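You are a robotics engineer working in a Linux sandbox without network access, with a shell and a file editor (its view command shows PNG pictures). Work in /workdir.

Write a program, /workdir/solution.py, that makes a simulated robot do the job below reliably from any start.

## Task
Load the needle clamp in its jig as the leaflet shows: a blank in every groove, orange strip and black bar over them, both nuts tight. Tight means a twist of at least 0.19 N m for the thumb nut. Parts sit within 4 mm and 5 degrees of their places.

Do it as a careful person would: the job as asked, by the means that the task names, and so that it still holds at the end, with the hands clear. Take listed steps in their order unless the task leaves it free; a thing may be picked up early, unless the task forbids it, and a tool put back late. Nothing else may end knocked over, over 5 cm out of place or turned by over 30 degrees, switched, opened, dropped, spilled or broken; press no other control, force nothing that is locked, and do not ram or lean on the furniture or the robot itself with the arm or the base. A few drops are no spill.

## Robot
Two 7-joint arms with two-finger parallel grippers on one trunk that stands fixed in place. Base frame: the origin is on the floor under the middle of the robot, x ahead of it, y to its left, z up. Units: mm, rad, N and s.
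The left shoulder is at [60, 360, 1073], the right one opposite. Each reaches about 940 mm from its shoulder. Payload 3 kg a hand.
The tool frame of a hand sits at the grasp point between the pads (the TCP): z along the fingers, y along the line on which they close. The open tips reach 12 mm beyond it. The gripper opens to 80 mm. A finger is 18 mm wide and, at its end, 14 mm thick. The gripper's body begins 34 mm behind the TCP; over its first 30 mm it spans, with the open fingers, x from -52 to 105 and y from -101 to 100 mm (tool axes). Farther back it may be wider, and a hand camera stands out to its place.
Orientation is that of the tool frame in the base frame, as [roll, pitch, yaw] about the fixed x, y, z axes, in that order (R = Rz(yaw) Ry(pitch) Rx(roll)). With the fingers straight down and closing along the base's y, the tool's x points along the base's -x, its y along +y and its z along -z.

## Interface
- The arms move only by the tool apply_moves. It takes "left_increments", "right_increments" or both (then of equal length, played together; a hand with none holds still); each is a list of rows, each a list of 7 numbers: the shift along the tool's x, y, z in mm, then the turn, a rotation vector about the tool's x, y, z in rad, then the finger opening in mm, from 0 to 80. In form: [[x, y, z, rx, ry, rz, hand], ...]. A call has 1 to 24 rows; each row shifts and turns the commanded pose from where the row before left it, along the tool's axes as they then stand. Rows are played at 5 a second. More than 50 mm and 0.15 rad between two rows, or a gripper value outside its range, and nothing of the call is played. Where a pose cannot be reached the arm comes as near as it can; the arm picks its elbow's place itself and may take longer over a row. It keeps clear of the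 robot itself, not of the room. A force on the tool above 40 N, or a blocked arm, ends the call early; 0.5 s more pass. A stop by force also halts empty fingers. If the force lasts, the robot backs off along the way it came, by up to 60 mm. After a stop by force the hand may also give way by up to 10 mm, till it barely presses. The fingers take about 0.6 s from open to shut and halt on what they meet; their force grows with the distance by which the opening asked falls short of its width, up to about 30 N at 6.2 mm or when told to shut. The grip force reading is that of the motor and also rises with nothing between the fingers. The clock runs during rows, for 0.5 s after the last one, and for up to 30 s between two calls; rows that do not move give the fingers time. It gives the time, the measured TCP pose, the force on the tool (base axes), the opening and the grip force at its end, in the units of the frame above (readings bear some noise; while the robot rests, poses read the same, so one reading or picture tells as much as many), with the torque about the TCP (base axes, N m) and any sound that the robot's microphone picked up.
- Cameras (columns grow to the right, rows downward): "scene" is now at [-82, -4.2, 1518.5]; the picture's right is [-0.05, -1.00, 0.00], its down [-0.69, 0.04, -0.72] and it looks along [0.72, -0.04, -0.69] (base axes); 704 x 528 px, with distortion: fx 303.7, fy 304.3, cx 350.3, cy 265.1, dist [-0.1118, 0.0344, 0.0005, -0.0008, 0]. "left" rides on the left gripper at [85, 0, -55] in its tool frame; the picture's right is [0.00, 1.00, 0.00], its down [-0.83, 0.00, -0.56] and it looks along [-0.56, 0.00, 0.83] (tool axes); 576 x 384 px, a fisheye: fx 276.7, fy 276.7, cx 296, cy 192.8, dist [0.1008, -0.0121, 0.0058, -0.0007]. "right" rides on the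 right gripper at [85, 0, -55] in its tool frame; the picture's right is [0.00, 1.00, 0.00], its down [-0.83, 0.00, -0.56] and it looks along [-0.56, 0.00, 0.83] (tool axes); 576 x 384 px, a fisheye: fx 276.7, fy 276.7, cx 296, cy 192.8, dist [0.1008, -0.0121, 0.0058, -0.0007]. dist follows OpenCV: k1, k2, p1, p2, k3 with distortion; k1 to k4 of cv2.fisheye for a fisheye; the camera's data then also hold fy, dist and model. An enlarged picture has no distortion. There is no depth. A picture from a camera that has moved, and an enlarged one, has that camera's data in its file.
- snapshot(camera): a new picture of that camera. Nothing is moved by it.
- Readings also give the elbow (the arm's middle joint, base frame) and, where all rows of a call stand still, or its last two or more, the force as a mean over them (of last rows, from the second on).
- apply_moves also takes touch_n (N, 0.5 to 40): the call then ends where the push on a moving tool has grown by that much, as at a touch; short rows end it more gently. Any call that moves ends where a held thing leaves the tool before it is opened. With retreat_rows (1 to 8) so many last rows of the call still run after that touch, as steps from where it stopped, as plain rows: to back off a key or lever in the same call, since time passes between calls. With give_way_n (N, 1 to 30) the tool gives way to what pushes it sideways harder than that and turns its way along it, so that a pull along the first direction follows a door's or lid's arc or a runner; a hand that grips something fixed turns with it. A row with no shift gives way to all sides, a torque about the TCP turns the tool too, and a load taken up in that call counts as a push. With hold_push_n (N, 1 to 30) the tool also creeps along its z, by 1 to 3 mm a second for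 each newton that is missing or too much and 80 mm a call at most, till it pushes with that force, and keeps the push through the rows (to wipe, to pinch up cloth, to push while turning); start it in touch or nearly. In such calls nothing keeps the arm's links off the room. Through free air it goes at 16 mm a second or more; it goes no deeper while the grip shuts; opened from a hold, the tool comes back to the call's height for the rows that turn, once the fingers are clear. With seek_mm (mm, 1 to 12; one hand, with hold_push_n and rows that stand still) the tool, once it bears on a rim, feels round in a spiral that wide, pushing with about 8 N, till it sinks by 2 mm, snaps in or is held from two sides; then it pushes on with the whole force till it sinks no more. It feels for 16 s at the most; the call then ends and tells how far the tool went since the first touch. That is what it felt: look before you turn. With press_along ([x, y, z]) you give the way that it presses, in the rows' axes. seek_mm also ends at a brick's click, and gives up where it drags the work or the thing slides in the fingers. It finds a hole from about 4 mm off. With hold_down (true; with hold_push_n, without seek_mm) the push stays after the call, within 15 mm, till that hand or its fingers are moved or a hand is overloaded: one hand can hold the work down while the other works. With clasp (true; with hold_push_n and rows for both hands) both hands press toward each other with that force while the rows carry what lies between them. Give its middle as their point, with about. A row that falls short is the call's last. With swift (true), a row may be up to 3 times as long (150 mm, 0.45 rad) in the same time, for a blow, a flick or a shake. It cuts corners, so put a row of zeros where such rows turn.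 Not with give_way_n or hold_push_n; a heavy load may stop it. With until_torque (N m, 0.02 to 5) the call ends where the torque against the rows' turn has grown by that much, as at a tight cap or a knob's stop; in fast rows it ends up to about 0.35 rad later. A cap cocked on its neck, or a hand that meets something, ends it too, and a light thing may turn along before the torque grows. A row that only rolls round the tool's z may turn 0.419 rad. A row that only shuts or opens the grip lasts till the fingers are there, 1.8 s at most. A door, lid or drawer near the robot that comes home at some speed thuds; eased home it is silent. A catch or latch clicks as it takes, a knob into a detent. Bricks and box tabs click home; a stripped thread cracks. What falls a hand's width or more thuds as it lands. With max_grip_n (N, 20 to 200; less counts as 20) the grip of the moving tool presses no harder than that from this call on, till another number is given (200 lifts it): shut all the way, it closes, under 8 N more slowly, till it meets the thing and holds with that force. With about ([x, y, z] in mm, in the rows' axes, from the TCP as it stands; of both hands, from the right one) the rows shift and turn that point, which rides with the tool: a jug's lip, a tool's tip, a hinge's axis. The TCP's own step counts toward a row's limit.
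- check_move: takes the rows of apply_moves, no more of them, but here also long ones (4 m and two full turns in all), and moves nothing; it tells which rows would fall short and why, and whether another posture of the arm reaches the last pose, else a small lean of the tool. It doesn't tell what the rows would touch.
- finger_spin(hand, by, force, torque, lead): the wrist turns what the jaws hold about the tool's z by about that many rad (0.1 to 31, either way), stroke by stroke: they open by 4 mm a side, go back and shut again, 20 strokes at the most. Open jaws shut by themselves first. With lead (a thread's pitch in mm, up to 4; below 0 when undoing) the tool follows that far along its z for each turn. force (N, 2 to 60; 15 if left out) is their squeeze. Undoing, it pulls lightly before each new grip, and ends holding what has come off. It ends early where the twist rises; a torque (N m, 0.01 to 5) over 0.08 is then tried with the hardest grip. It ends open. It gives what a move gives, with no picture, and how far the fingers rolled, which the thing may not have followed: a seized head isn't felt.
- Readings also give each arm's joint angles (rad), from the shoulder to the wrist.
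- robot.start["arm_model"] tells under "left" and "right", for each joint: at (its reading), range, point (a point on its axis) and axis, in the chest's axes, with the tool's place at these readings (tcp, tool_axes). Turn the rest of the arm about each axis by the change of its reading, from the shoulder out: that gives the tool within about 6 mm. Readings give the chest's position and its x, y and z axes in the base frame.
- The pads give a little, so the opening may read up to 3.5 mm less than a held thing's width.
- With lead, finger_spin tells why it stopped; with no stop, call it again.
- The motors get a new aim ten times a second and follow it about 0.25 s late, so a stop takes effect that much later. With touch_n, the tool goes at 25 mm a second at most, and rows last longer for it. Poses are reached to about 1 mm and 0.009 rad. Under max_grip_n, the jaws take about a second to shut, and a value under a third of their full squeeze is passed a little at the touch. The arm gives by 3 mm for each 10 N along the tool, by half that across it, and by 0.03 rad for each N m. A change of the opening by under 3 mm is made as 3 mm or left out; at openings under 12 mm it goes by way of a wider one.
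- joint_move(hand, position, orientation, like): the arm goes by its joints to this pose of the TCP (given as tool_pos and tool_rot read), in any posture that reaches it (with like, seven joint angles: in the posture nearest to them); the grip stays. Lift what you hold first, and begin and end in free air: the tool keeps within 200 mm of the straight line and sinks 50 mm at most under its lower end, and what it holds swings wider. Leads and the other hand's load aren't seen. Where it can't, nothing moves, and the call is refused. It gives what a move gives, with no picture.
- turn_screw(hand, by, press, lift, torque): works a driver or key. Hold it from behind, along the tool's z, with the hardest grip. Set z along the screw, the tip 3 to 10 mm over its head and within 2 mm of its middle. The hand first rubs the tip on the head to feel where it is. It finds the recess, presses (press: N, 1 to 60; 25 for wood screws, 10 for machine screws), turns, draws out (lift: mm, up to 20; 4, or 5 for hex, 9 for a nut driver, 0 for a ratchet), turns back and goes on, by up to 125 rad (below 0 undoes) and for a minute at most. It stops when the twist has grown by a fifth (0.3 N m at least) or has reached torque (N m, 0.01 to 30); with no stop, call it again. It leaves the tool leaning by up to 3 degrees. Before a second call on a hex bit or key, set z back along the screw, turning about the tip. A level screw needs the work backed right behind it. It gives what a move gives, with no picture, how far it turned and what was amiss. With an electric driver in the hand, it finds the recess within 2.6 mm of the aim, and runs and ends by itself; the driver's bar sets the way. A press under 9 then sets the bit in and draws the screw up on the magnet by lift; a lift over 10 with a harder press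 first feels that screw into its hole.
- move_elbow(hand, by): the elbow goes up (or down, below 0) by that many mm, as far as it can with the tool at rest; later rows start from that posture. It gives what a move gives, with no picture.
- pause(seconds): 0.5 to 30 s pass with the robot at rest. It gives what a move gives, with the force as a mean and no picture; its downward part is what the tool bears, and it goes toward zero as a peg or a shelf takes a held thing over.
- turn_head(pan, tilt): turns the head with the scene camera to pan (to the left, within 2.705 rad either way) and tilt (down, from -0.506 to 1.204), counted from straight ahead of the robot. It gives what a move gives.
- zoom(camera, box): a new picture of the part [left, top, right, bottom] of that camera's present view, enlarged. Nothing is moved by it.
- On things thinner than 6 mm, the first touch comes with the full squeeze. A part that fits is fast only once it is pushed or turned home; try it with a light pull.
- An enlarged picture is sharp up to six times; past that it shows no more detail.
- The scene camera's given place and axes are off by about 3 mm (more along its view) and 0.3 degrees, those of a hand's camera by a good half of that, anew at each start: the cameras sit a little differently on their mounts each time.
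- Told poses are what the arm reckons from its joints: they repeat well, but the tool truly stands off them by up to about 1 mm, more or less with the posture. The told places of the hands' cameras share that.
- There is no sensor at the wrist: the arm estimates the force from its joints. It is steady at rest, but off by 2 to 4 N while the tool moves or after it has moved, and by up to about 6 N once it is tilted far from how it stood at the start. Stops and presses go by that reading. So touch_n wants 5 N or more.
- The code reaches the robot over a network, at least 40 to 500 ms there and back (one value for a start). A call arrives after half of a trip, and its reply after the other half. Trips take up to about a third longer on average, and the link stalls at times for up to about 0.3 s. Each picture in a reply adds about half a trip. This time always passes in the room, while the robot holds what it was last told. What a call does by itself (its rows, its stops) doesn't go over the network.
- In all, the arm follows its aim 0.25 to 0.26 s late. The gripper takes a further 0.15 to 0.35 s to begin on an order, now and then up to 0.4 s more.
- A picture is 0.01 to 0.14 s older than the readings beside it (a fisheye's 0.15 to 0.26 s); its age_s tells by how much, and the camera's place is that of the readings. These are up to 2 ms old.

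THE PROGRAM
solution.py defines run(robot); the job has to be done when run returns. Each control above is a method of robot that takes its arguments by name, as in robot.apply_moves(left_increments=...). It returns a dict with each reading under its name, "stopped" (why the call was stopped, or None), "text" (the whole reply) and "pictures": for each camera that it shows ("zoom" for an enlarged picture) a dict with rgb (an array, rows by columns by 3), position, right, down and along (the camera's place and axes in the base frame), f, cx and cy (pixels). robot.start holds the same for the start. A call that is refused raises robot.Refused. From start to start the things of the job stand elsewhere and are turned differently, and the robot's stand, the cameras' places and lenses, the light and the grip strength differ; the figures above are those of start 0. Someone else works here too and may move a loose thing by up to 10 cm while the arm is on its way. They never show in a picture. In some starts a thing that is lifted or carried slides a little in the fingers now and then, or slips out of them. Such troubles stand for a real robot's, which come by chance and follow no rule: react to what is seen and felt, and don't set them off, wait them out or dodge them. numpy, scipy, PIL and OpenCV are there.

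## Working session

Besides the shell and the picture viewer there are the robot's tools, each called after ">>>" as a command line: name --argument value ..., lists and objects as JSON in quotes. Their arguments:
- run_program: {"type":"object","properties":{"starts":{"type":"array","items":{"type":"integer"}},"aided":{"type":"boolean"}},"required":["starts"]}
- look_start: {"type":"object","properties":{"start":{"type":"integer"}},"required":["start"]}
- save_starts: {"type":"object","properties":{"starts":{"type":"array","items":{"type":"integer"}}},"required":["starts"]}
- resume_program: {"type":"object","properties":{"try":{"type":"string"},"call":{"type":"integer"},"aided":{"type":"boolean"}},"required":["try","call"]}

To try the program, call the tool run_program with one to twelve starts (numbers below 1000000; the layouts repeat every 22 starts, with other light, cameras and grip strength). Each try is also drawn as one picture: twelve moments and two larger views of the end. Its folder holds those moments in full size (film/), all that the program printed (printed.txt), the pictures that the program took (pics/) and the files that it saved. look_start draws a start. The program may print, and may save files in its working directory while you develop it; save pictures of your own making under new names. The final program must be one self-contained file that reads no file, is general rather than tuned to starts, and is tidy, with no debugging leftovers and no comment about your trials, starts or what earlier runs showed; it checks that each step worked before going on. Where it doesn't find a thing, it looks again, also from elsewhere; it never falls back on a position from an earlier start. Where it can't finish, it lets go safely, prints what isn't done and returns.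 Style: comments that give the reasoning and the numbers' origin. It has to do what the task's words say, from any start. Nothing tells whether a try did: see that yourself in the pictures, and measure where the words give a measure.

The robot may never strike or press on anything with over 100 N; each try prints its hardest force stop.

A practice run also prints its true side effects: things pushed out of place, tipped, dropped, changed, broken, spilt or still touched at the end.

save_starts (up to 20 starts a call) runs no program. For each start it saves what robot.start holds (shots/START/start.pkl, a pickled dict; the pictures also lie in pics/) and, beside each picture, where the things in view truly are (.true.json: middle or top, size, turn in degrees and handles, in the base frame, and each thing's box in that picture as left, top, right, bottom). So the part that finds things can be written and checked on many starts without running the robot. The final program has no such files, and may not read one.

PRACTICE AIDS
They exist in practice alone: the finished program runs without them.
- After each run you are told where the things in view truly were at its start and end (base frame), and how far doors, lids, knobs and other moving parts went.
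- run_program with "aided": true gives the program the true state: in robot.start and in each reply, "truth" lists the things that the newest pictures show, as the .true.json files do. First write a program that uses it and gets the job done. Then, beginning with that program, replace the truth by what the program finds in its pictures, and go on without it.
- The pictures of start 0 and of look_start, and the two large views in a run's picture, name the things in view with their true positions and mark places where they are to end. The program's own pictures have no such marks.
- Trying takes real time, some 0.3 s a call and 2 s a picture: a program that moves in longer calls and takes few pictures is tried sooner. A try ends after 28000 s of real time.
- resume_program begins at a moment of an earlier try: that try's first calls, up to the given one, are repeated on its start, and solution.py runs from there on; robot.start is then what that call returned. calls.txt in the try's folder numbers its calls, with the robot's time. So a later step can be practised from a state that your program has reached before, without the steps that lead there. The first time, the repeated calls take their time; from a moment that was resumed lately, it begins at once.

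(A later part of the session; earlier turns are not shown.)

```bash
cd /workdir; cat src/60_bench.py
```

```text
# ---------------------------------------------------------------------------
# Fitting things where they lie, and the room that is left for a hand.
# ---------------------------------------------------------------------------

FOUND = 0.55  # the share of its edges that a part has to show; a right fit has 0.65 to 1
SURE = 0.75  # a share that a wrong fit doesn't get
LEVEL = 1.2 * DEG  # a part that lies on anything else by one end is tilted by more


def refine(views, shape, T, slack, rise=1.0):
    """Fit a part that lies within `slack` mm of T and about `rise` mm of its height."""
    swing = 1e-6 if shape is NUT else slack / norm(shape.points[:, :2], axis=1).max()
    moves = grid_moves(x=(slack, slack / 8), y=(slack, slack / 8), z=(rise, max(rise / 2, 1)), rz=(swing, swing / 6))
    T = search(views, shape, T, moves, slack / 10)
    # A level part may seem tilted by as much as the camera is, some 0.2 degrees.
    lean = 0.004 if tilt(T) < LEVEL else 0.04
    return fit(views, shape, T, [slack, slack, rise, lean, lean, swing], max(1.2, slack / 6))


def refine_long(view, shape, T):
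    """Fit a long part that may lie anyhow: its length and its taper in the picture tell its height and its slope."""
    for far in (36, 9):
        sight = unit(apply(inv(T), view.eye))
        across = grid_moves(x=(far / 4, far / 32), z=(far / 2, far / 6), rx=(0.15, 0.05), rz=(far / 500, far / 4000))
        along = grid_moves(x=(1, 0.5), y=(far, far / 30), z=(far, far / 24))
        for moves in (across, along):
            moves[:, :3] += np.outer(moves[:, 2], sight - Z)  # nearer or further, not up or down
            T = search([view], shape, T, moves, far / 40)
    return fit([view], shape, T, [3, 3, 4, 0.06, 0.06, 0.02])


def refine_nut(view, ground, near):
    """Fit a nut that may lie anyhow, with its middle on the line of sight to this place. Its y axis comes out level."""
    fits, rims = [], NUT.points[norm(NUT.points[:, :2], axis=1) > 5]  # a stud under its hole doesn't carry it
    # As a rule it lies on a face or on its rim. A pose that leans has to fit a tenth better to be believed.
    for lies, lean in (((0, 90, 180), 0), ((30, 60, 120, 150), 0.2)):
        for lie in np.array(lies) * DEG:
            for yaw in np.linspace(0, 2 * np.pi, 1 + int(12 * np.sin(lie)), endpoint=False):
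                T = flat(near, yaw) @ turn(Y, lie) @ shift(z=-NUT_HEIGHT / 2)
                for slack in (10, 2):
                    T, moves = ground.lower(T, rims, view.eye), grid_moves(x=(slack, 1), y=(slack, 1))
                    moves[:, :3] = moves[:, :3] @ T[:3, :3]  # level shifts, whichever way it lies
                    T = search([view], NUT, T, moves, 1.0)
                    T, share = fit([view], NUT, T, [1, 1, 1, 0.2 * np.sin(lie), lean, 0], 2.0)
                fits.append((T, share - lean / 2))
        # Only the boss tells its faces apart, so the edges found are counted, less the quarter that chance gives.
        T, share = max(fits, key=lambda f: (f[1] - 0.25) * len(NUT.edges(apply(inv(f[0]), view.eye))[0]))
        if share > SURE or share <= 0:
            break
    return ground.lower(flat(T[:3, 3], np.arctan2(T[1, 2], T[0, 2])) @ turn(Y, tilt(T)), rims, view.eye), share


def refine_blank(view, T, slack):
    """Fit a blank that lies on T's line, within `slack` mm along it."""
    T = search([view], BLANK, T, grid_moves(x=(slack, 0.5), y=(1, 0.5)), 0.3)
    return fit([view], BLANK, T, [2, 0.7, 0.3, 0, 0.003, 0.01], 0.8)


def refine_stray(view, ground, rough):
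    """Fit a blank that rests on whatever is under it. Only its ends tell where on its line it lies."""
    def fitted(T, slack):
        T = ground.settle("blank", T, view.eye)
        T = search([view], BLANK, T, grid_moves(y=(slack, slack / 8), rz=(slack / 80, slack / 500)), slack / 10)
        return fit([view], BLANK, T, [0.3, 1, 0.5, 0, 0.01, 0.01], 1.0)

    fits = [fitted(fitted(rough @ shift(x=along), 6)[0], 2) for along in span(40, 4)]
    T, _ = max(fits, key=lambda found: found[1])
    return max((fitted(T @ shift(x=along), 1) for along in span(4, 1)), key=lambda found: found[1])


def gleam(view, T, low, high):
    """By how much a blank at T outshines what lies on both sides of it, along this stretch of it."""
    axis = apply(T, np.outer(np.arange(low, high), X))
    across = unit(np.cross(T[:3, 0], axis - view.eye))
    points = axis[:, None] + span(4.5, 0.5)[:, None] * across[:, None]
    seen = view.shows(points.reshape(-1, 3)).reshape(len(axis), -1).all(1)
    if seen.sum() < 10:
        return 0.0
    light = np.median(view.sample(view.project(points[seen])).mean(2), axis=0)
    return light[6:-6].max() / (max(light[:3].mean(), light[-3:].mean()) + 5) - 1


GLEAMS = 0.4  # over the dark jig or the blue pallet a blank gives 0.8 or more, an empty place under 0


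@functools.lru_cache(None)
def hand_cloud(opening):
    """Points all over the hand, with 3 mm to spare around all but the fingers."""
    points = []
    for i, corners in enumerate(hand_corners(opening)):
        spare, step = (0, 2) if i < 6 else (3, 4)
        corners = corners + spare * np.sign(corners - corners.mean(0))
        for a, b, c in corners[ConvexHull(corners).simplices]:
            n = int(max(norm(b - a), norm(c - a), norm(c - b)) / step) + 1
            u, v = (w[np.add(*np.mgrid[:n + 1, :n + 1]) <= n] / n for w in np.mgrid[:n + 1, :n + 1])
            cloud = a + np.outer(u, b - a) + np.outer(v, c - a)
            points.append(cloud[np.unique(np.round(cloud / step), axis=0, return_index=True)[1]])
    return np.vstack(points)


def grasp(place, yaw, nod=0.0, cant=0.0):
    """A hand's pose from above, in degrees: `nod` turns it about the line on which the fingers
    close and lifts the camera's side, `cant` tips that line."""
    return flat(place, yaw * DEG) @ DOWN @ turn(X, -cant * DEG) @ turn(Y, nod * DEG)


def tips_at(T, height, opening):
    """The pose, raised or lowered till the fingertips' lowest corner is at this height."""
    return raised(T, height - apply(T, np.vstack(hand_corners(opening)[:6]))[:, 2].min())


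def underside(name):
    """Points, 2 mm apart, on which a thing can rest."""
    low, high = bounds(name).min(0), bounds(name).max(0)
    points = box(span(high[0] - BLANK_RADIUS, 2), span(high[1] - BLANK_RADIUS, 2), [low[2]])
    if shape_of(name) is NUT:  # it stands on its boss
        return box(span(6, 2), span(6, 2), [0])
    if shape_of(name) is BLANK:
        return points * (1, 0, 1)
    if shape_of(name) in (STRIP, BAR):  # a stud under a hole doesn't carry them
        return points[norm(np.abs(points[:, :2]) - (0, STUDS[1, 1]), axis=1) > 6]
    return points


class Relief:
    """The height of what stands on the table, mm by mm, widened by a margin (or narrowed, below 0)."""

    def __init__(self, table, things, margin=2):
        self.heights = np.full(np.ptp(AREA, axis=0).astype(int), table, np.float32)
        for name, T in things.items():
            for corners, faces in zip(shape_of(name).corners, shape_of(name).solids):
                corners, faces = apply(T, corners), faces @ inv(T)
                outline = cv2.convexHull(np.rint(corners[:, :2] - AREA[0]).astype(np.int32))
                x, y, wide, long = cv2.boundingRect(outline)
                mask = cv2.fillConvexPoly(np.zeros((long, wide), np.uint8), outline - (x, y), 1)
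                points = np.argwhere(mask.T) + (x, y) + AREA[0]
                roof = faces[np.argmax(faces[:, 2])]
                top = np.minimum(-(points @ roof[:2] + roof[3]) / roof[2], corners[:, 2].max())
                self.heights[self.cells(points)] = np.maximum(self.heights[self.cells(points)], top)
        disc = cv2.getStructuringElement(cv2.MORPH_ELLIPSE, (2 * abs(margin) + 1,) * 2)
        self.heights = (cv2.dilate if margin > 0 else cv2.erode)(self.heights, disc)

    def cells(self, points):
        return tuple(np.clip(np.rint(points[:, :2] - AREA[0]).astype(int), 0, np.array(self.heights.shape) - 1).T)

    def gap(self, points):
        """How far these points can sink before one of them touches."""
        return (points[:, 2] - self.heights[self.cells(points)]).min()

    def lower(self, T, points, eye):
        """T, moved along the line of sight till one of these points of it touches."""
        for _ in range(2):
            sight = T[:3, 3] - eye
            T = shift(*-sight * self.gap(apply(T, points)) / sight[2]) @ T
        return T

    def settle(self, name, T, eye):
        """The pose in which a thing rests, its middle as low as can be, on the line of sight to T."""
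        points, sight = underside(name), T[:3, 3] - eye
        rows = np.column_stack([np.ones(len(points)), points[:, :2], -points[:, :2]])
        for _ in range(3):
            needed = self.heights[self.cells(apply(level(T), points))] - points[:, 2]
            # The unknowns are its height and its slopes up and down; a slope costs a little.
            z, *slopes = linprog([1, 2, 2, 2, 2], -rows, -needed).x
            along_x, along_y = np.arctan(np.subtract(slopes[:2], slopes[2:]))
            T = flat(eye + sight * (z - eye[2]) / sight[2], heading(T)) @ turn(Y, -along_x) @ turn(X, along_y)
        return T


# ---------------------------------------------------------------------------
# What is where, and how a hand gets there.
# ---------------------------------------------------------------------------

TRIES = 6


class Bench:
    """Knows the things on the table, finds them anew, and picks them up and puts them down."""

    def __init__(self, robot):
        self.robot = robot
        self.left, self.right = Arm(robot, "left"), Arm(robot, "right")
        self.table = 750.0  # a usual height, until it is measured
        self.jig = None
        self.seated = {}  # poses in the jig's frame
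        self.stock = {f"blank in slot {j}": shift(y=y, z=CARRIER + BLANK_RADIUS)  # poses in the pallet's frame
                      for j, y in enumerate(GROOVES)}
        self.loose = {}  # poses in the base frame
        self.missing = {}  # where things that have gone were last

    def things(self, *but):
        known = dict(self.loose)
        for base, parts in ((self.jig, {"jig": np.eye(4), **self.seated}), (self.loose.get("pallet"), self.stock)):
            if base is not None:
                known.update({name: base @ T for name, T in parts.items()})
        return {name: T for name, T in known.items() if name not in but}

    def among(self, view, things):
        """The view, with these things as screens."""
        view = copy.copy(view)
        view.screens = view.screens + [(T, shape_of(name).solids) for name, T in things.items()]
        return view

    def note(self, name, T):
        """Keep a fitted pose, less the slight tilt that any fit has. An upright nut is the same from all sides."""
        if tilt(T) < LEVEL:
            T = flat(T[:3, 3], 0 if shape_of(name) is NUT else heading(T))
        self.loose[name] = T
        self.missing.pop(name, None)

    def arms_for(self, place):
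        """Both arms, the nearer one first."""
        return sorted((self.left, self.right), key=lambda arm: norm(place - arm.shoulder))

    # -- Moving about -------------------------------------------------------

    def route(self, arm, goal):
        """Go up, across and down to a pose."""
        start = arm.aim
        ways = [start, goal]
        if abs(arm.posture(start)[0] - arm.posture(goal)[0]) > 0.7 and max(start[0, 3], goal[0, 3]) > 700:
            # A big turn is made where the camera can't swing into the leaflet behind the parts.
            middle = (start[:3, 3] + goal[:3, 3]) / 2
            middle[0] = min(start[0, 3], goal[0, 3], 700)
            ways = [start, placed(start, middle), placed(goal, middle), goal]
        points = np.vstack(hand_corners(arm.opening) + ([bounds(arm.load, arm.held)] if arm.load else []))
        hang = max(T[2, 3] - apply(T, points)[:, 2].min()
                   for a, b in zip(ways, ways[1:]) for T in [a] + arm.path(a, b, 45))
        # As a rule the tallest thing is a stud in the jig; 10 mm are kept over it.
        tops = [bounds(name, T)[:, 2].max() for name, T in self.things().items()]
        height = max(tops + [self.table + PLATE + STUD_TOP]) + 10 + hang
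        ways = [raised(T, max(0, height - T[2, 3])) for T in ways] + [goal]
        arm.move(*[b for a, b in zip([start] + ways, ways) if not np.allclose(a, b)])

    def park(self, arm, y=330.0):
        """Stand back on the hand's own side, from where its camera has the whole table in view."""
        # The lean takes the fingers out of the line of sight to the table's far side.
        goal = pointing((500, arm.sign * y, self.table + 300), 0, (0.27, 0))
        if norm(goal[:3, 3] - arm.aim[:3, 3]) > 15:
            self.route(arm, goal)
        if arm.wound > 0.3:
            arm.unwind()

    def travel(self, arm, goal):
        """Go to a pose over the table, with the other hand out of the way."""
        self.park(self.left if arm is self.right else self.right)
        if arm.wound > 1.0 and not arm.load:
            self.park(arm)
        self.route(arm, goal)

    def overlook(self, arm, place):
        """A picture from straight above, which has a place on the table in its middle, clear of the fingers."""
        # The camera is 40 mm ahead of the TCP and has to stay short of the leaflet.
        x = min(place[0], self.jig[0, 3] + 60) - 88
        if not arm.load:
            arm.opening, arm.closed = 80.0, False
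        self.travel(arm, grasp((x, place[1], self.table + 115), 180, 34))
        return arm.look()

    # -- Finding things -----------------------------------------------------

    def find_jig(self):
        """Find the jig, and with it the table's height, where the two cameras' sight lines meet."""
        views = [arm.look() for arm in (self.left, self.right)]
        table = self.table
        for _ in range(2):
            seen = [spot(view, JIG, table + PLATE, table, 1, {}) for view in views]
            if not all(seen):
                return False
            (a, b), (p, q) = [view.eye for view in views], [found[0][:3, 3] for found in seen]
            s, t = np.linalg.lstsq(np.stack([p - a, b - q], 1), b - a, rcond=None)[0]
            rough = placed(seen[1][0], (a + s * (p - a) + b + t * (q - b)) / 2)
            table = rough[2, 3] - PLATE
        views = [arm.look(bounds("jig", rough)) for arm in (self.left, self.right)]
        fits = []
        for T in (rough, rough @ shift(x=-75) @ turn(Z, np.pi)):  # its plate looks the same either way round
            T = search(views, JIG, T, grid_moves(x=(14, 2), y=(14, 2), z=(14, 2), rz=(0.06, 0.02)), 1.5)
            fits.append(fit(views, JIG, T, [5, 5, 5, 0.004, 0.004, 0.03], 2.5))
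        T, share = max(fits, key=lambda found: found[1])
        if share > FOUND:
            self.jig, self.table = level(T), T[2, 3] - PLATE
        return share > FOUND

    def survey(self):
        for arm in (self.left, self.right):
            arm.calibrate()
        for y in (250, 150, 380):
            for arm in (self.left, self.right):
                self.park(arm, y)
            if self.find_jig():
                break
        else:
            raise Stuck("the jig is nowhere to be seen")
        # From afar the height comes out a few mm wrong; the jig's size in a close view gives it better.
        T, share = refine([self.overlook(self.right, apply(self.jig, (-37, 0, 0)))], JIG, self.jig, 8, rise=5.0)
        if share < FOUND:
            raise Mishap("the jig is not where it seemed to be")
        self.jig, self.table = level(T), T[2, 3] - PLATE
        self.park(self.right)
        # What is missed here is looked for again when its turn comes.
        self.find_in(self.left, self.left.look(), "pallet")
        view = self.right.look()
        for name in ("jaw", "strip", "bar", "nut 0", "nut 1"):
            self.find_in(self.right, view, name)
        if {"strip", "bar"} <= self.loose.keys():  # they hide much of their rest, but tell where it is
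            x, y = (self.loose["strip"] + self.loose["bar"])[:2, 3] / 2
            self.missing["rest"] = placed(level(self.loose["strip"]), (x, y, self.table))
        if self.find_in(self.right, view, "rest"):
            for name in ("strip", "bar"):  # and it tells how high they lie
                self.find_in(self.right, view, name)

    def pin_down(self, view, name, rough):
        """Fit a thing that was spotted here. Most likely it rests on what is known to be under it."""
        shape, fits = shape_of(name), []
        ground = Relief(self.table, {} if shape in (PALLET, REST) else self.things(name), -1)
        if shape is NUT and (name in self.missing or tilt(rough) > LEVEL):  # it may have fallen over
            return refine_nut(view, ground, apply(rough, Z * NUT_HEIGHT / 2))
        if shape is BLANK:
            T, share = refine_stray(view, Relief(self.table, self.things(name), 0), rough)
            known = [inv(K) @ T for other, K in self.things(name).items() if shape_of(other) is BLANK]
            return T, 0 if any((np.abs(bounds(name, K)[:, :2]) < (120, 6)).all() for K in known) else share
        # The jaw's red stop, by which it is spotted, is 24.5 mm off its middle.
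        for way in [rough, rough @ shift(x=49) @ turn(Z, np.pi)] if shape is JAW else [rough]:
            T = way
            for slack in (10, 4):
                T = ground.settle(name, T, view.eye)
                T, share = refine([view], shape, T, slack, rise=0 if tilt(T) < LEVEL else 3.0)
                fits.append((T, share))
            if shape.ends and share < SURE:
                # A pose that nothing known supports has to fit a tenth better to be believed.
                fits += [(T, share - 0.1) for T, share in (refine_long(view, shape, way), refine_long(view, shape, T))]
        return max(fits, key=lambda found: found[1])

    def find_in(self, arm, view, name):
        """Look for a loose thing all over a view, and take a closer look at each likely spot."""
        shape, others, fits = shape_of(name), self.things(name), [(None, FOUND)]
        # It lies on the table, on a carrier, or on the clamp.
        heights = [CARRIER, 0, 40] if shape in (STRIP, BAR) else [0, CARRIER, 40]
        spots = (T for z in heights for T in spot(view, shape, self.table + z, self.table, 3, others))
        last = [self.missing[name]] if name in self.missing and shape is not BLANK else []
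        for rough in itertools.chain(last, spots):
            around = box((-1, 1), (-1, 1), [0])[:, None] * (40 if shape is BLANK else 8)
            close = self.among(arm.look(bounds(name, rough) + around), others)
            T, share = self.pin_down(close, name, rough)
            if close.shows(apply(T, shape.edges(apply(inv(T), close.eye))[0])).mean() > 1 / 3:
                fits.append((T, share))
                if share > SURE:
                    break
        T, _ = max(fits, key=lambda found: found[1])
        if T is not None:
            self.note(name, T)
        return T is not None

    def find_over(self, place, name):
        """Look for a thing from above a place. If it shows off to the side, look once more from above it."""
        for _ in range(2):
            arm = self.arms_for(place)[0]
            view = self.overlook(arm, place)
            if not self.find_in(arm, view, name):
                break
            if norm((self.loose[name][:3, 3] - place)[:2]) < 40:
                # Whatever has moved it may have moved its neighbours, too.
                for other, T in list(self.loose.items()):
                    if other != name and norm(T[:3, 3] - place) < 130:
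                        self.missing[other] = T
                        self.find_in(arm, view, other)
                        self.missing.pop(other, None)
                return True
            self.missing[name] = self.loose.pop(name)
            place = self.missing[name][:3, 3]
        return False

    def find(self, name):
        """See to it that a loose thing's pose is known: look where it was last, then from afar
        with either hand, then over each part of the table."""
        if name in self.loose or name in self.missing and self.find_over(self.missing[name][:3, 3], name):
            return
        for arm in (self.right, self.left):
            self.park(arm)
        for arm, y in itertools.product((self.right, self.left), (330, 130)):
            self.park(arm, y)
            if self.find_in(arm, arm.look(), name):
                return
        for y, x in itertools.product((-300, 50, 400), (-190, 20)):
            if self.find_over(apply(self.jig, (x, y, 0)), name):
                return
        raise Stuck(f"the {name} is nowhere to be seen")

    def lift_all(self, by):
        """Each posture of an arm has its own mm of error in height, which all things share."""
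        self.table, self.jig = self.table + by, raised(self.jig, by)
        self.loose = {name: raised(T, by) for name, T in self.loose.items()}

    def look_again(self, view, name):
        """Fit a loose thing to a new picture: someone may have moved it."""
        shape, was = shape_of(name), self.loose[name]
        view = self.among(view, self.things(name))
        if shape is NUT and tilt(was) > LEVEL:
            T, share = refine([view], NUT, was, 3, rise=2.0)
            sight = T[:3, 3] - view.eye  # a picture tells its distance poorly, so it keeps its height
            T = shift(*sight * (was - T)[2, 3] / sight[2]) @ T
            if share < SURE:  # it may have rolled on
                T, share = self.pin_down(view, name, was)
        else:
            T, share = refine([view], shape, was, 8, rise=0 if shape is NUT else 2.5)
        risen = T[2, 3] - was[2, 3]
        if share < (FOUND if abs(risen) < 4 else SURE):
            self.missing[name] = self.loose.pop(name)
            raise Mishap(f"the {name} is not where it was")
        if max(tilt(was), tilt(T)) < LEVEL and abs(risen) < 4:
            self.lift_all(risen)
        self.note(name, T)

    def register(self, view):
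        """Fit the jig, with the clamp as far as it is built, to this view."""
        whole = JIG
        for name in ("jaw", "strip", "bar"):
            if name in self.seated:
                whole = whole.joined(shape_of(name), self.seated[name])
        T, share = refine([self.among(view, self.loose)], whole, level(self.jig), 4, rise=3.0)
        if share < FOUND:
            raise Mishap("the jig doesn't show as it should")
        self.lift_all(T[2, 3] - self.jig[2, 3])
        self.jig = T

    # -- Picking up and putting down ----------------------------------------

    def clear_grasps(self, arm, grasps, opening, ends):
        """Those of the grasps that are in reach and clear at each end (the part's pose, a relief)."""
        for G in grasps:
            if all(arm.reaches(T @ G) and arm.reaches(raised(T @ G, 40)) for T, _ in ends) and \
                    all(relief.gap(apply(T @ G, hand_cloud(opening))) > 0.4 for T, relief in ends):
                yield G

    def clear_grasp(self, *args):
        return next(self.clear_grasps(*args), None)

    def grab(self, arm, name, goal):
        """Feel down to this pose, shut the fingers, and check that they have the thing."""
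        arm.move(raised(goal, 24))  # the tips are still over the tallest teeth
        self.missing[name] = self.loose.pop(name)  # if this fails, it has to be looked at anew
        if arm.feel(goal):
            # Up to 3 mm early it is the thing's support, which the tips mustn't press on as they shut.
            if arm.pose[2, 3] > goal[2, 3] + 3:
                raise Mishap(f"the fingers met something on their way to the {name}")
            arm.rise(0.6)
        arm.shut()
        # The pads give, so the reading may lie up to 3.5 mm under the width.
        if not max(width_of(name) - 4.5, 0.8) < arm.width < width_of(name) + 1.5:
            raise Mishap(f"the fingers didn't get the {name}")
        arm.load, arm.source = name, self.missing.pop(name)
        arm.held = inv(arm.pose) @ arm.source
        arm.held[1, 3] = 0  # the fingers have centred it
        arm.rise(12, step=4)

    def take(self, arm, name, opening, plan):
        """Pick a loose thing up; `plan` gives the grasp for the way that it is known to lie, or None."""
        def goal():
            G = plan()
            if G is None:
                self.missing[name] = self.loose.pop(name)  # it may be misjudged, and is looked at anew
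                raise Mishap(f"there is no room to take the {name}")
            return self.loose[name] @ G

        arm.opening, arm.closed = opening, False
        above = raised(goal(), 45)
        if shape_of(name).ends:  # from this high over its middle, the camera has both ends in view
            higher = placed(above, self.loose[name][:3, 3] + 110 * Z), raised(above, 45)
            above = next(filter(arm.reaches, higher), above)
        self.travel(arm, above)
        self.look_again(arm.look(bounds(name, self.loose[name])), name)
        self.grab(arm, name, goal())

    def set_down(self, arm, T, above=10):
        """Carry the load to this pose, lower it till it touches, and let go."""
        name, goal = arm.load, T @ inv(arm.held)
        self.travel(arm, raised(goal, above))
        arm.feel(raised(goal, -2))
        self.loose[name] = T
        arm.open()
        arm.rise(45)

    def free_spot(self, name):
        """The place in front of the jig where a thing has most room around it, up to 45 mm."""
        bare = Relief(self.table, self.things(name))
        room = cv2.distanceTransform((bare.heights < self.table + 1).astype(np.uint8), cv2.DIST_L2, 5)
        spots = [flat((*apply(self.jig, (x, y, 0))[:2], self.table), heading(self.jig))
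                 for y in (0, -65, 65, -130, 130, -195, 195, -260) for x in (-180, -225)]
        return max(spots, key=lambda T: min(room[bare.cells(apply(T, underside(name)))].min(), 45))

    def recover(self):
        """After a mishap: put back what is still held, note what was lost, and lift the hands clear."""
        for arm in (self.left, self.right):
            if arm.holds:
                # It may hang crooked, so it is lowered gently from higher up.
                arm.rise(30)
                self.set_down(arm, arm.source, above=35)
            elif arm.load:
                self.missing[arm.load], arm.load = arm.pose @ arm.held, None
                arm.rise(40)
            elif arm.closed:
                # Shut on a thing that they don't count as held, they let go of it. Empty, they get clear first.
                if arm.width < 0.8:
                    arm.rise(30)
                arm.open()
            if arm.wound > 1.0:  # a joint move may sink by 50 mm, and swing the camera 110 mm under the TCP
                arm.rise(max(0, self.table + PLATE + STUD_TOP + 160 - arm.aim[2, 3]))
                arm.unwind()

    def persist(self, step, *args):
        """Do a step, and begin it anew after each mishap."""
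        for _ in range(TRIES):
            try:
                self.recover()
                return step(*args)
            except (Mishap, self.robot.Refused) as mishap:
                trouble = str(mishap)
                print(f"Mishap: {trouble}.")
        raise Stuck(trouble)
```

```bash
cd /workdir; cat src/50_arm.py; cat dev/lg.sh; cat dev/m_chaos.py; ls runs | tail -12; cat dev/build.py
```

```text
# ---------------------------------------------------------------------------
# The arms.
# ---------------------------------------------------------------------------

DOWN = turn(Y, np.pi)
MOUNT = placed(turn(Y, -34.2 * DEG) @ turn(Z, np.pi / 2), CAMERA)  # the camera, as the robot tells it
TOUCH = 7.0  # N: clear of the 2 to 4 N by which the force reading drifts


class Mishap(Exception):
    """A step went wrong and is worth another try; the text says what happened."""


class Stuck(Exception):
    """The job can't go on; the text says why."""


def pointing(place, yaw, lean=(0.0, 0.0)):
    """A hand's pose: fingers down, turned by yaw, the tips then leaning toward `lean` by its length.

    At yaw 0 the camera is on the robot's side and the fingers close along y.
    """
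    return pose(place, (lean[1], -lean[0], 0)) @ turn(Z, yaw) @ DOWN


class Arm:
    def __init__(self, robot, side):
        self.robot, self.side, self.reply = robot, side, robot.start
        self.sign = 1 if side == "left" else -1
        self.shoulder = np.add(robot.start["chest position"], robot.start["arm_model"][side]["point"][0])
        self.opening, self.closed = 80.0, False  # how wide the fingers stand unless they are shut
        self.load = None  # the name of what they hold
        self.held = self.source = None  # its pose in the tool's frame, and the pose it was taken from
        self.lens = robot.start["pictures"][side]
        # Readings and pictures disagree on the hand's place by a steady mm or so; the pictures count.
        self.offset = (View(self.lens).T @ inv(MOUNT))[:3, 3] - self.reply[side + "_tool_pos"]
        self.aim = self.pose  # the commanded pose, as far as it is known
        self.fix = np.eye(4)

    @property
    def pose(self):
        angles = Rotation.from_euler("xyz", self.reply[self.side + "_tool_rot"])
        return pose(self.reply[self.side + "_tool_pos"] + self.offset, angles.as_rotvec())

    @property
    def width(self):
        return self.reply[self.side + "_grip_width"]

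    @property
    def wound(self):
        """How far the upper arm is rolled, or the forearm beyond the 1 rad that work takes.

        Trips close by the shoulder, or through a straight wrist, wind them up toward their stops.
        """
        angles = np.abs(self.reply[self.side + "_joint angles"])
        return max(angles[2], angles[4] - 1)

    @property
    def holds(self):
        """Whether the load is still there: without it the fingers shut. The thinnest, a blank, reads 1.7 mm."""
        return self.load is not None and self.width > width_of(self.load) / 4

    def posture(self, T):
        """The pose's yaw, as the last joint has to get there, its lean, and how far it is within reach (mm).

        From the arm's model: the wrist lies 207 mm behind the TCP and 88 mm aside, toward the
        shoulder, and can be 719 mm from that. The last joint goes 164 degrees either way from
        a middle that lies 45 degrees off the arm's plane.
        """
        lean = unit(T[:2, 2]) * np.arccos(np.clip(-T[2, 2], -1, 1))
        upright = inv(pose(turn=(lean[1], -lean[0], 0)))
        x, y, z = apply(upright, T[:3, 3] - 207 * T[:3, 2] - self.shoulder)
        middle = np.arctan2(y, x) - self.sign * 45 * DEG
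        roll = wrap(heading(upright @ T @ DOWN) - middle)
        spare = min(719 - np.hypot(np.hypot(x, y) - 88, z), 50 * (160 * DEG - abs(roll)))
        return middle + roll, lean, spare

    def reaches(self, T):
        # 4 mm are kept in hand for the corrections made by eye. A hand that leans further lies on the table.
        return T[2, 2] < -np.cos(55 * DEG) and self.posture(T)[2] > 4

    def path(self, start, goal, step):
        """Poses a row apart; the hand turns the way round that its last joint allows."""
        (yaw0, lean0, _), (yaw1, lean1, _) = self.posture(start), self.posture(goal)
        way = goal[:3, 3] - start[:3, 3]
        n = int(max(norm(way) / step, (abs(yaw1 - yaw0) + norm(lean1 - lean0)) / 0.14)) + 1
        return [pointing(start[:3, 3] + t * way, yaw0 + t * (yaw1 - yaw0), lean0 + t * (lean1 - lean0))
                for t in np.arange(1, n + 1) / n]

    def play(self, poses, **options):
        """Play one row for each pose. True if they ended early, at a touch that was asked for."""
        steps = [inv(a) @ b for a, b in zip([self.aim] + poses, poses)]
        rows = [[*map(float, (*d[:3, 3], *rotvec(d), 0 if self.closed else self.opening))] for d in steps]
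        self.reply = self.robot.apply_moves(**{self.side + "_increments": rows}, **options)
        stopped = self.reply["stopped"]
        # Friction leaves the hand half a mm off its aim, now this way, now that; so the
        # reading corrects the aim only by degrees, unless the rows were cut short.
        off = inv(poses[-1]) @ self.pose
        arrived = not stopped and norm(off[:3, 3]) < 5 and norm(rotvec(off)) < 0.05
        self.aim = poses[-1] @ pose(off[:3, 3] / 4, rotvec(off) / 4) if arrived else self.pose
        if self.load and not self.holds:
            raise Mishap(f"the {self.load} slipped out of the {self.side} hand")
        if not (arrived or stopped and "touch_n" in options):
            raise Mishap(f"the {self.side} hand didn't get where it was sent ({stopped or 'it fell short'})")
        return not arrived

    def move(self, *goals, step=45.0, **options):
        """Go through these poses. True if that ended early, at a touch that was asked for."""
        poses = [self.aim]
        for goal in goals:
            # A still row at each corner, which the arm would cut otherwise.
            poses += self.path(poses[-1], goal, step) + [goal]
        return any(self.play(poses[i:i + 24], **options) for i in range(1, len(poses), 24))

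    def feel(self, goal, force=TOUCH):
        """Go there slowly, and stop at a touch. True if there was one."""
        # At 7.5 mm a second the arm's lag takes it 2 mm further, which adds some 13 N at the worst.
        return self.move(goal, step=1.5, touch_n=force)

    def rise(self, by, step=45.0):
        self.move(raised(self.aim, by), step=step)

    def correct(self, goal):
        """Shift the aim by what the hand is off this pose."""
        self.move(goal @ inv(self.pose) @ self.aim)

    def shut(self):
        self.closed = True
        self.play([self.aim])

    def open(self, opening=None):
        self.opening, self.closed, self.load = opening or self.opening, False, None
        self.play([self.aim])

    def spin(self, turns, force=15.0):
        """Turn the nut between the fingers, stroke by stroke, with this squeeze. True if it turned hard."""
        # The thread is M6, of 1 mm pitch. Short of 0.3 N m, the twist is lost in the reading's scatter.
        self.load = None
        self.reply = self.robot.finger_spin(hand=self.side, by=float(2 * np.pi * turns), lead=float(np.sign(turns)),
                                            force=force, torque=0.3)
        self.aim, self.closed = self.pose, False
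        return bool(self.reply["stopped"])

    def twists(self, steps):
        """Roll the hand clockwise, 2 degrees at a time. Gives the torque against it after each step."""
        torques = []
        for _ in range(steps):
            self.play([self.aim @ turn(Z, 2 * DEG)])
            torques.append(self.reply[self.side + "_ft_torque"][2])
        return np.array(torques)

    def unwind(self):
        """Set the arm's rolls back, with the hand where it is. It needs free air all round."""
        like = [0.0 if i % 2 == 0 else angle for i, angle in enumerate(self.reply[self.side + "_joint angles"])]
        self.reply = self.robot.joint_move(hand=self.side, position=self.reply[self.side + "_tool_pos"],
                                           orientation=self.reply[self.side + "_tool_rot"], like=like)
        self.aim = self.pose

    def view(self, picture):
        view = View(picture, self.fix)
        view.hand = view.T @ inv(MOUNT @ self.fix)
        view.screens.append((view.hand, [planes(c) for c in hand_corners(self.width)[:8]]))
        return view

    def look(self, points=None):
        """A picture from the hand's camera, enlarged around the points if some are given."""
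        if points is not None:
            whole = View(self.lens)
            whole.T = self.pose @ MOUNT @ self.fix
            pixels = whole.project(np.reshape(points, (-1, 3)))
            # Enlarging shows more up to six times, which is a box of 96 px.
            half = np.clip(np.ptp(pixels, axis=0).max() / 2 + 8, 48, whole.size.min() / 2)
            middle = np.clip((pixels.min(0) + pixels.max(0)) / 2, half, whole.size - half)
            if half < 150:
                corners = [int(c) for c in (*(middle - half), *(middle + half))]
                return self.view(self.robot.zoom(camera=self.side, box=corners)["pictures"]["zoom"])
        return self.view(self.robot.snapshot(camera=self.side)["pictures"][self.side])

    def calibrate(self):
        """Find how the camera really sits on the hand, from where the pads show in its picture."""
        picture = self.lens
        for opening in (60, 40, 80):
            view, pads = View(picture), pad_shape(self.width)
            told = view.T @ inv(MOUNT)
            seen = search([view], pads, told, grid_moves(x=(6, 0.5), y=(5, 0.5), z=(6, 0.5)), 0.3)
            seen, share = fit([view], pads, seen, [3, 3, 3, 0.003, 0.003, 0.003], 0.8)
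            if share > 0.8:
                self.fix = inv(MOUNT) @ inv(seen) @ view.T
                return
            self.open(opening)
            picture = self.robot.snapshot(camera=self.side)["pictures"][self.side]
        raise Stuck(f"the {self.side} camera doesn't show the fingers")


#!/bin/bash
# lg.sh run from to : the log between two calls, without the bulk of the fits
awk -v a=$2 -v b=$3 '/^#[0-9]+ /{n=substr($1,2)+0} n>=a && n<=b' /workdir/runs/$1/log.txt | grep -v "${4:-fit NUT\|fit BLANK\|TRUTH\|gleams\|TEXT}" | sed 's/ q \[.*//; s/stopped in row/stop/; s/apply_ //' | cut -c1-${5:-150}
_KINDS={'jaw':0.2,'strip':0.2,'bar':0.2,'blank':0.0,'nut':1.0}
_rng=[None]; _DROP={}; _route=Bench.route
def _chaos_route(self,arm,goal):
    if _rng[0] is None:
        _rng[0]=r=np.random.default_rng(int(self.left.lens['rgb'].sum()))
        for k,p in _KINDS.items():
            if r.random()<p: _DROP[k]=[int(r.integers({'blank':10,'nut':2}.get(k,1))),0.15+0.7*r.random()]
        note('drops',{k:(v[0],round(v[1],2)) for k,v in _DROP.items()})
    kind=arm.load and arm.load.split()[0]
    if kind in _DROP:
        _DROP[kind][0]-=1
        if _DROP[kind][0]<0:
            frac=_DROP.pop(kind)[1]
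            def move(*goals):
                del arm.move
                poses=[arm.aim]
                for g in goals: poses+=arm.path(poses[-1],g,45)+[g]
                poses=poses[1:]; k=int(frac*len(poses)); poses+=[poses[-1]]*3
                name=arm.load
                while k>20: arm.play(poses[:20]); poses=poses[20:]; k-=20
                a=max(k-2,0); poses=poses[:k+3]
                steps=[inv(p)@q for p,q in zip([arm.aim]+poses,poses)]
                rows=[[*map(float,(*d[:3,3],*rotvec(d),0 if i<a else width_of(name)+9))] for i,d in enumerate(steps)]
                arm.reply=arm.robot.apply_moves(**{arm.side+'_increments':rows}); arm.aim=arm.pose
                note('dropped',name,'near',poses[k][:3,3].round())
                arm.play([arm.aim])
                raise Mishap('it stuck')
            arm.move=move
    return _route(self,arm,goal)
Bench.route=_chaos_route
_fi=Bench.find_in
def _find_in(self,arm,view,name):
    r=_fi(self,arm,view,name)
    if _N[0]>30: _truth()
    return r
Bench.find_in=_find_in
031_start98
031_start99
032_start90
032_start92
032_start94
032_start97
033_start110
033_start112
033_start113
033_start116
033_start121
033_start97
"""build.py [dev [main-file] [state.pkl]]: make solution.py from src/, with or without the logging tail."""
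import sys,glob,base64
src=''.join(open(f).read() for f in sorted(glob.glob('/workdir/src/*.py'))).rstrip()+'\n'
if len(sys.argv)>1:
    src+='\n\n'+open('/workdir/dev/tail.py').read()
    for a in sys.argv[2:]:
        if a.endswith('.pkl'): src+='\n_STATE=%r\n'%base64.b64encode(open(a,'rb').read())
        else: src+='\n'+open(a).read()
open('/workdir/solution.py','w').write(src)
compile(src,'solution.py','exec'); print(len(src.splitlines()),'lines')
```

```bash
cd /workdir; grep -n "see_nut\|wring\|fingers rolled\|Mishap\|spin\|twist" runs/033_start97/log.txt | cut -c1-260 | tail -90
```

```text
115:!! Mishap: the nut 1 slipped out of the right hand.
783:   see_nut [-0.84 -1.03 28.91]
787:   see_nut [-1.21  0.69 29.05]
791:    TEXT fingers rolled: 12.566 | strokes: 6 torque [0.03, 0.06, -0.09]
795:   see_nut [-1.41  0.01  4.76]
798:    TEXT fingers rolled: 15.708 | strokes: 7 torque [0.17, -0.03, -0.11]
802:   see_nut [-1.21 -0.1   2.27]
804:#295 t771 finger r rows0 {'by': 15.707963267948966, 'lead': 1.0, 'force': 15.0, 'torque': 0.3} -> [ 805.8 -161.2  797.1] w39.9 g0 F[ 1.1 -0.4  1.2] the twist at the wrist rose to the torque asked for q [ 0.2  1.1  0.2  1.1 -0.2  1.  -0.6]
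805:    TEXT fingers rolled: 11.24 | strokes: 7 | stopped: the twist at the wrist rose to the torque asked for torque [0.19, 0.12, -0.06]
809:   see_nut [-1.46 -0.09  0.84]
822:   see_nut [ 0.35 -1.13 28.61]
826:   see_nut [-0.52  0.83 28.07]
832:   see_nut [ 2.74 -0.67 25.44]
836:   see_nut [-0.11 -0.26 26.4 ]
840:   see_nut [-1.92 -0.34 25.54]
844:    TEXT fingers rolled: 12.566 | strokes: 5 torque [-0.09, 0.27, -0.06]
849:   see_nut [-1.82  0.78 -1.72]
852:    TEXT fingers rolled: 3.142 | strokes: 2 torque [-0.17, 0.15, 0.0]
857:   see_nut [-0.96  0.6  -1.44]
862:   see_nut [-0.67  0.59 -1.72]
880:   twists [ 0.1  -0.09  0.13  0.07  0.03 -0.11 -0.07 -0.01  0.04 -0.01  0.12  0.   -0.01  0.09 -0.02]
912:   twists [ 0.01  0.09  0.01  0.03  0.01  0.01 -0.05 -0.02  0.17 -0.04  0.02 -0.04  0.1   0.05  0.05  0.    0.02  0.05  0.09  0.06 -0.08 -0.03 -0.12 -0.05  0.06  0.01  0.02 -0.01 -0.1  -0.09]
914:   wring 0.026666666666666672
916:    TEXT fingers rolled: 6.283 | strokes: 4 torque [-0.23, 0.1, -0.04]
920:   see_nut [-2.89  1.54 -0.58]
938:   twists [-0.02  0.04 -0.07  0.02  0.07  0.01  0.07  0.11  0.    0.13  0.12 -0.01  0.03  0.01 -0.01]
970:   twists [-0.03  0.06  0.01  0.    0.04 -0.05 -0.02 -0.12 -0.13 -0.01  0.01 -0.04 -0.01 -0.02  0.02  0.02  0.03  0.08  0.1   0.06  0.05  0.02 -0.03  0.05  0.02  0.09 -0.01  0.02  0.1   0.  ]
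972:   wring 0.030666666666666672
974:    TEXT fingers rolled: 6.283 | strokes: 4 torque [0.13, -0.15, -0.13]
978:   see_nut [-0.77  1.05 -1.75]
996:   twists [-0.11 -0.11  0.01  0.03 -0.02 -0.01 -0.09 -0.07 -0.11 -0.05 -0.07 -0.02  0.11  0.01 -0.05]
1028:   twists [ 0.04  0.04  0.01 -0.07 -0.08  0.16  0.06 -0.02 -0.04  0.06  0.   -0.04  0.08  0.06  0.    0.03 -0.01 -0.03 -0.08 -0.05  0.07 -0.01  0.01 -0.08 -0.07  0.04  0.06  0.    0.03 -0.06]
1030:   wring 0.08066666666666668
1032:    TEXT fingers rolled: 6.283 | strokes: 4 torque [-0.04, -0.11, 0.08]
1036:   see_nut [-3.14  0.12 -0.61]
1054:   twists [ 0.08  0.02 -0.1  -0.05  0.01  0.02 -0.19  0.04  0.07  0.1   0.09 -0.08  0.05  0.06 -0.01]
1086:   twists [ 0.07  0.09  0.08  0.05  0.01 -0.08  0.07 -0.06 -0.03 -0.06 -0.01  0.01  0.05  0.04  0.02  0.03  0.   -0.11 -0.03 -0.05 -0.01  0.   -0.08 -0.18  0.01  0.01 -0.08 -0.04 -0.04 -0.08]
1088:   wring 0.052666666666666674
1090:    TEXT fingers rolled: 6.283 | strokes: 4 torque [0.1, -0.17, 0.09]
1094:   see_nut [-1.41  1.11 -1.63]
1112:   twists [-0.11 -0.01  0.05  0.07 -0.13 -0.06  0.    0.06  0.08  0.17  0.09 -0.02  0.05  0.    0.  ]
1144:   twists [ 0.14  0.12  0.04 -0.04 -0.03  0.15 -0.05 -0.1  -0.01 -0.14  0.05  0.01  0.03  0.01 -0.01  0.02 -0.08 -0.06 -0.04 -0.14 -0.02 -0.02  0.01 -0.05  0.14  0.09 -0.03 -0.03  0.02 -0.09]
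1146:   wring 0.031999999999999994
1148:    TEXT fingers rolled: 6.283 | strokes: 4 torque [-0.23, 0.16, -0.04]
1152:   see_nut [-1.3   1.6  -1.34]
1170:   twists [ 0.07  0.01 -0.06 -0.03 -0.01  0.06  0.11  0.05  0.02 -0.01  0.21  0.09 -0.01  0.03  0.  ]
1202:   twists [-0.03 -0.03  0.05 -0.1   0.05  0.01  0.01  0.01 -0.01 -0.04  0.    0.12  0.09 -0.01  0.05  0.12  0.07 -0.04  0.    0.02 -0.13  0.04 -0.02  0.03 -0.03 -0.01 -0.1  -0.03 -0.11 -0.05]
1204:   wring 0.03866666666666667
1206:    TEXT fingers rolled: 6.283 | strokes: 4 torque [-0.16, 0.09, -0.02]
1213:   see_nut [-2.01 -0.04  1.24]
1231:   twists [-0.1  -0.03 -0.06 -0.03 -0.15 -0.11 -0.15 -0.02 -0.11 -0.14 -0.11 -0.08 -0.07  0.02 -0.11]
1263:   twists [ 0.03 -0.09 -0.09 -0.02 -0.05 -0.17 -0.14 -0.16 -0.09 -0.03  0.17  0.06  0.05  0.1   0.19  0.14  0.05 -0.02  0.08  0.02 -0.06  0.01 -0.07 -0.15 -0.12  0.04  0.05  0.09  0.07  0.12]
1265:   wring 0.19733333333333336
1267:    TEXT fingers rolled: 6.283 | strokes: 3 torque [0.29, 0.26, -0.13]
1271:   see_nut [-0.89  0.6   0.53]
1289:   twists [-0.09 -0.15 -0.11 -0.09 -0.13 -0.13 -0.11 -0.1  -0.15 -0.1  -0.03 -0.03 -0.04 -0.04 -0.02]
1321:   twists [ 0.11  0.07  0.05  0.02 -0.06 -0.03 -0.17 -0.07 -0.18 -0.2  -0.07  0.03  0.15  0.05  0.03 -0.13 -0.04  0.07  0.11 -0.12 -0.08 -0.1  -0.12 -0.06 -0.24  0.    0.03  0.15  0.26  0.08]
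1323:   wring 0.19200000000000006
1325:    TEXT fingers rolled: 6.283 | strokes: 5 torque [0.0, 0.15, -0.17]
1330:   see_nut [-1.37  0.06  0.62]
1348:   twists [-0.1  -0.09 -0.02 -0.04 -0.16 -0.2  -0.13 -0.08 -0.01 -0.13 -0.08 -0.11 -0.11 -0.02 -0.12]
1380:   twists [ 0.08  0.08  0.11  0.22  0.02  0.12 -0.02  0.03  0.07 -0.11 -0.22 -0.01  0.06  0.19  0.07  0.12  0.05  0.01  0.05  0.06  0.   -0.08 -0.06 -0.17 -0.15 -0.16 -0.17 -0.03 -0.02  0.06]
1382:   wring 0.20333333333333337
1384:    TEXT fingers rolled: 6.283 | strokes: 5 torque [0.05, -0.01, -0.1]
1389:   see_nut [-1.29 -0.13  0.72]
1407:   twists [-0.01 -0.1  -0.11 -0.12 -0.07 -0.1  -0.02 -0.13 -0.04 -0.13 -0.09 -0.09 -0.07 -0.18 -0.16]
1439:   twists [ 0.12 -0.02 -0.1  -0.01  0.02  0.12  0.09 -0.02 -0.12 -0.09 -0.04 -0.21 -0.14 -0.06  0.15  0.15  0.05  0.11 -0.03 -0.11 -0.07 -0.06 -0.18 -0.05  0.01 -0.03  0.03  0.01  0.   -0.02]
1441:   wring 0.18066666666666667
1443:    TEXT fingers rolled: 6.283 | strokes: 5 torque [0.05, 0.27, -0.05]
1448:   see_nut [-1.3   0.49  0.63]
1466:   twists [-0.2  -0.16 -0.13 -0.06 -0.12 -0.2  -0.17 -0.14 -0.17 -0.12 -0.2  -0.07 -0.14 -0.11 -0.18]
1498:   twists [ 0.03  0.13  0.12  0.02  0.1  -0.01  0.09  0.02 -0.11  0.   -0.04 -0.23 -0.21 -0.06 -0.06  0.15  0.1  -0.03  0.03 -0.09 -0.04 -0.04  0.05 -0.1  -0.1  -0.05 -0.03 -0.3  -0.21  0.07]
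1500:   wring 0.22466666666666674
```

```bash
cd /workdir; cat dev/tail.py; cat runs/033_start97/printed.txt | tail -20
```

```text
import pickle as _pk, base64 as _b64, time as _time, sys as _sys
np.set_printoptions(precision=2,suppress=True,linewidth=200)
_LOG=open('log.txt','w'); _print=print
def log(*a,**k): _print(*a,file=_LOG,flush=True,**k)
def print(*a): log('!!',*a); _print('#%d'%_N[0],*a)
note=print
_STATE=None; _N=[0]; _FITS=[]; _PICS=[]; _T0=_time.time()
def _show(T): return '%s %s'%(T[:3,3],rotvec(T)/DEG)
def _name(shape):
    for k,v in globals().items():
        if isinstance(v,Shape) and v.points is shape.points and k.isupper(): return k
    return 'shape'
class _Spy:
    def __init__(s,r): s._r=r; s.start=r.start; s.Refused=r.Refused
    def __getattr__(s,n):
        f=getattr(s._r,n)
        def g(**k):
            r=f(**k); _N[0]+=1
            for p in r.get('pictures',{}).values(): p['n']=_N[0]; _PICS.append(_N[0])
            if n not in('zoom','snapshot','check_move','pause'):
                h=k.get('hand') or ('left' if 'left_increments' in k else 'right')
                o={a:b for a,b in k.items() if not a.endswith('increments') and a!='hand'}
                log('#%d t%.0f %s %s rows%d %s -> %s w%.1f g%.0f F%s %s'%(_N[0],r['t'],n[:6],h[0],len(k.get(h+'_increments',[])),o or '',np.array(r[h+'_tool_pos']),r[h+'_grip_width'],r[h+'_gripper_force'],np.array(r[h+'_contact_force']),(r['stopped'] or '')[:230]),'q',np.round(r[h+'_joint angles'],1))
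                extra=[l for l in r['text'].split('\n') if not l.startswith(('t:','left_','right_','chest','head'))]
                if n not in('apply_moves','pause') or 'reach' in r['text'] or 'sound' in r['text'] or 'hold_push_n' in k or 'until_torque' in k: log('    TEXT',' | '.join(extra)[:700],'torque',r[h+'_ft_torque'])
                if r['stopped'] and 'changed by as much' not in r['stopped'] and 'twist at' not in r['stopped']: note(h,r['stopped'][:150])
                if 'reach' in r['text']: note('reach')
                if 'sound' in r['text']: note([l for l in r['text'].split('\n') if 'sound' in l])
            if 'truth' in r: _TRUTH[0]=r['truth']
            return r
        return g
_TRUTH=[None]
def _truth():
    t=_TRUTH[0]
    if t: log('   TRUTH','; '.join('%s %s y%s t%s'%(x['name'][-6:],x['centre'],x['yaw'],x['tilt']) for x in (t['things'] if isinstance(t,dict) else t)))
_vinit=View.__init__
def _vi(s,picture,fix=np.eye(4)):
    _vinit(s,picture,fix); s.n=picture.get('n',0); s.fix=fix
View.__init__=_vi
_fit=fit
def fit(views,shape,T,spread,reach=1.5):
    T1,q=_fit(views,shape,T,spread,reach)
    if not _QUIET[0]:
        _,g,_,e=map(np.concatenate,zip(*[nearest_edges(v,shape,T1,0.3) for v in views]))
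        log('   fit',_name(shape),[v.n for v in views],_show(T1),'q%.2f'%q,'moved',(inv(T)@T1)[:3,3],' '.join('%d:%.2f'%((e==s).sum(),(abs(g[e==s])<1).mean()) for s in(-1,0,1) if (e==s).any()))
    _FITS.append(([(v.n,v.fix) for v in views],_name(shape),T1,q))
    return T1,q
_QUIET=[False]
def _save(job,tag):
    st={k:v for k,v in job.__dict__.items() if k not in('robot','left','right','arms')}
    for a in (job.left,job.right):
        d={k:v for k,v in a.__dict__.items() if k not in('robot','reply')}
        d['lens']=dict(d['lens'],rgb=np.zeros((384,576,3),np.uint8)[:1,:1]); st['_'+a.side]=d
    st['_n']=_N[0]
    _pk.dump(st,open('state_%03d_%s.pkl'%(_N[0],tag),'wb')); log('== checkpoint',tag,'call',_N[0],'real %.0f s'%(_time.time()-_T0))
def _load(robot):
    st=_pk.loads(_b64.b64decode(_STATE)); job=Job.__new__(Job); _N[0]=st.pop('_n')
    for side in('left','right'):
        a=Arm.__new__(Arm); a.__dict__.update(st.pop('_'+side)); a.robot=robot; a.reply=robot.start
        a.lens['rgb']=np.zeros((384,576,3),np.uint8); setattr(job,side,a)
    job.__dict__.update(st); job.robot=robot
    if 'left_tool_pos' not in robot.start:
        job.left.reply=job.right.reply=robot.pause(seconds=0.5)
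    return job
def _wrap(name):
    f=getattr(Job,name)
    def g(self,*a,**k):
        tag=name+''.join('_'+str(x).replace(' ','') for x in a if isinstance(x,(str,int,np.integer)))
        _save(self,tag); return f(self,*a,**k)
    setattr(Job,name,g)
for _n in ('install','load_blank','fetch_nut','run_down','tighten','cover_blanks'):
    if hasattr(Job,_n): _wrap(_n)
def _tap(owner,name,fmt):
    f=getattr(owner,name) if owner else globals()[name]
    def g(*a,**k):
        r=f(*a,**k); log('   '+name,fmt(r,*a)); return r
    setattr(owner,name,g) if owner else globals().__setitem__(name,g)
_tap(Job,'see_nut',lambda r,*a:r)
_tap(Job,'see_held',lambda r,s,arm:_show(arm.held))
_tap(Bench,'find_in',lambda r,s,arm,v,name:(name,v.n,r,_show(s.loose[name]) if r else ''))
_tap(Job,'gleams_in',lambda r,s,v,k:'%d %.2f'%(k,gleam(v,s.groove(k),-42,5)))
_tap(Arm,'twists',lambda r,*a:r)
_tap(Job,'wring',lambda r,*a:r)
_run=globals().get('run')
def _main(robot): _run(robot)
def run(robot):
    try: _main(_Spy(robot))
    finally:
        _pk.dump(_FITS,open('fits.pkl','wb')); _pk.dump(_PICS,open('pics.pkl','wb')); log('real %.0f s, cpu %.0f s'%(_time.time()-_T0,_time.process_time()))
#0 drops {'nut': (1, 0.61)}
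#52 dropped nut 1 near [ 700. -165.  818.]
#53 Mishap: the nut 1 slipped out of the right hand.
#910 Not done: nut 1 is not tight.
```

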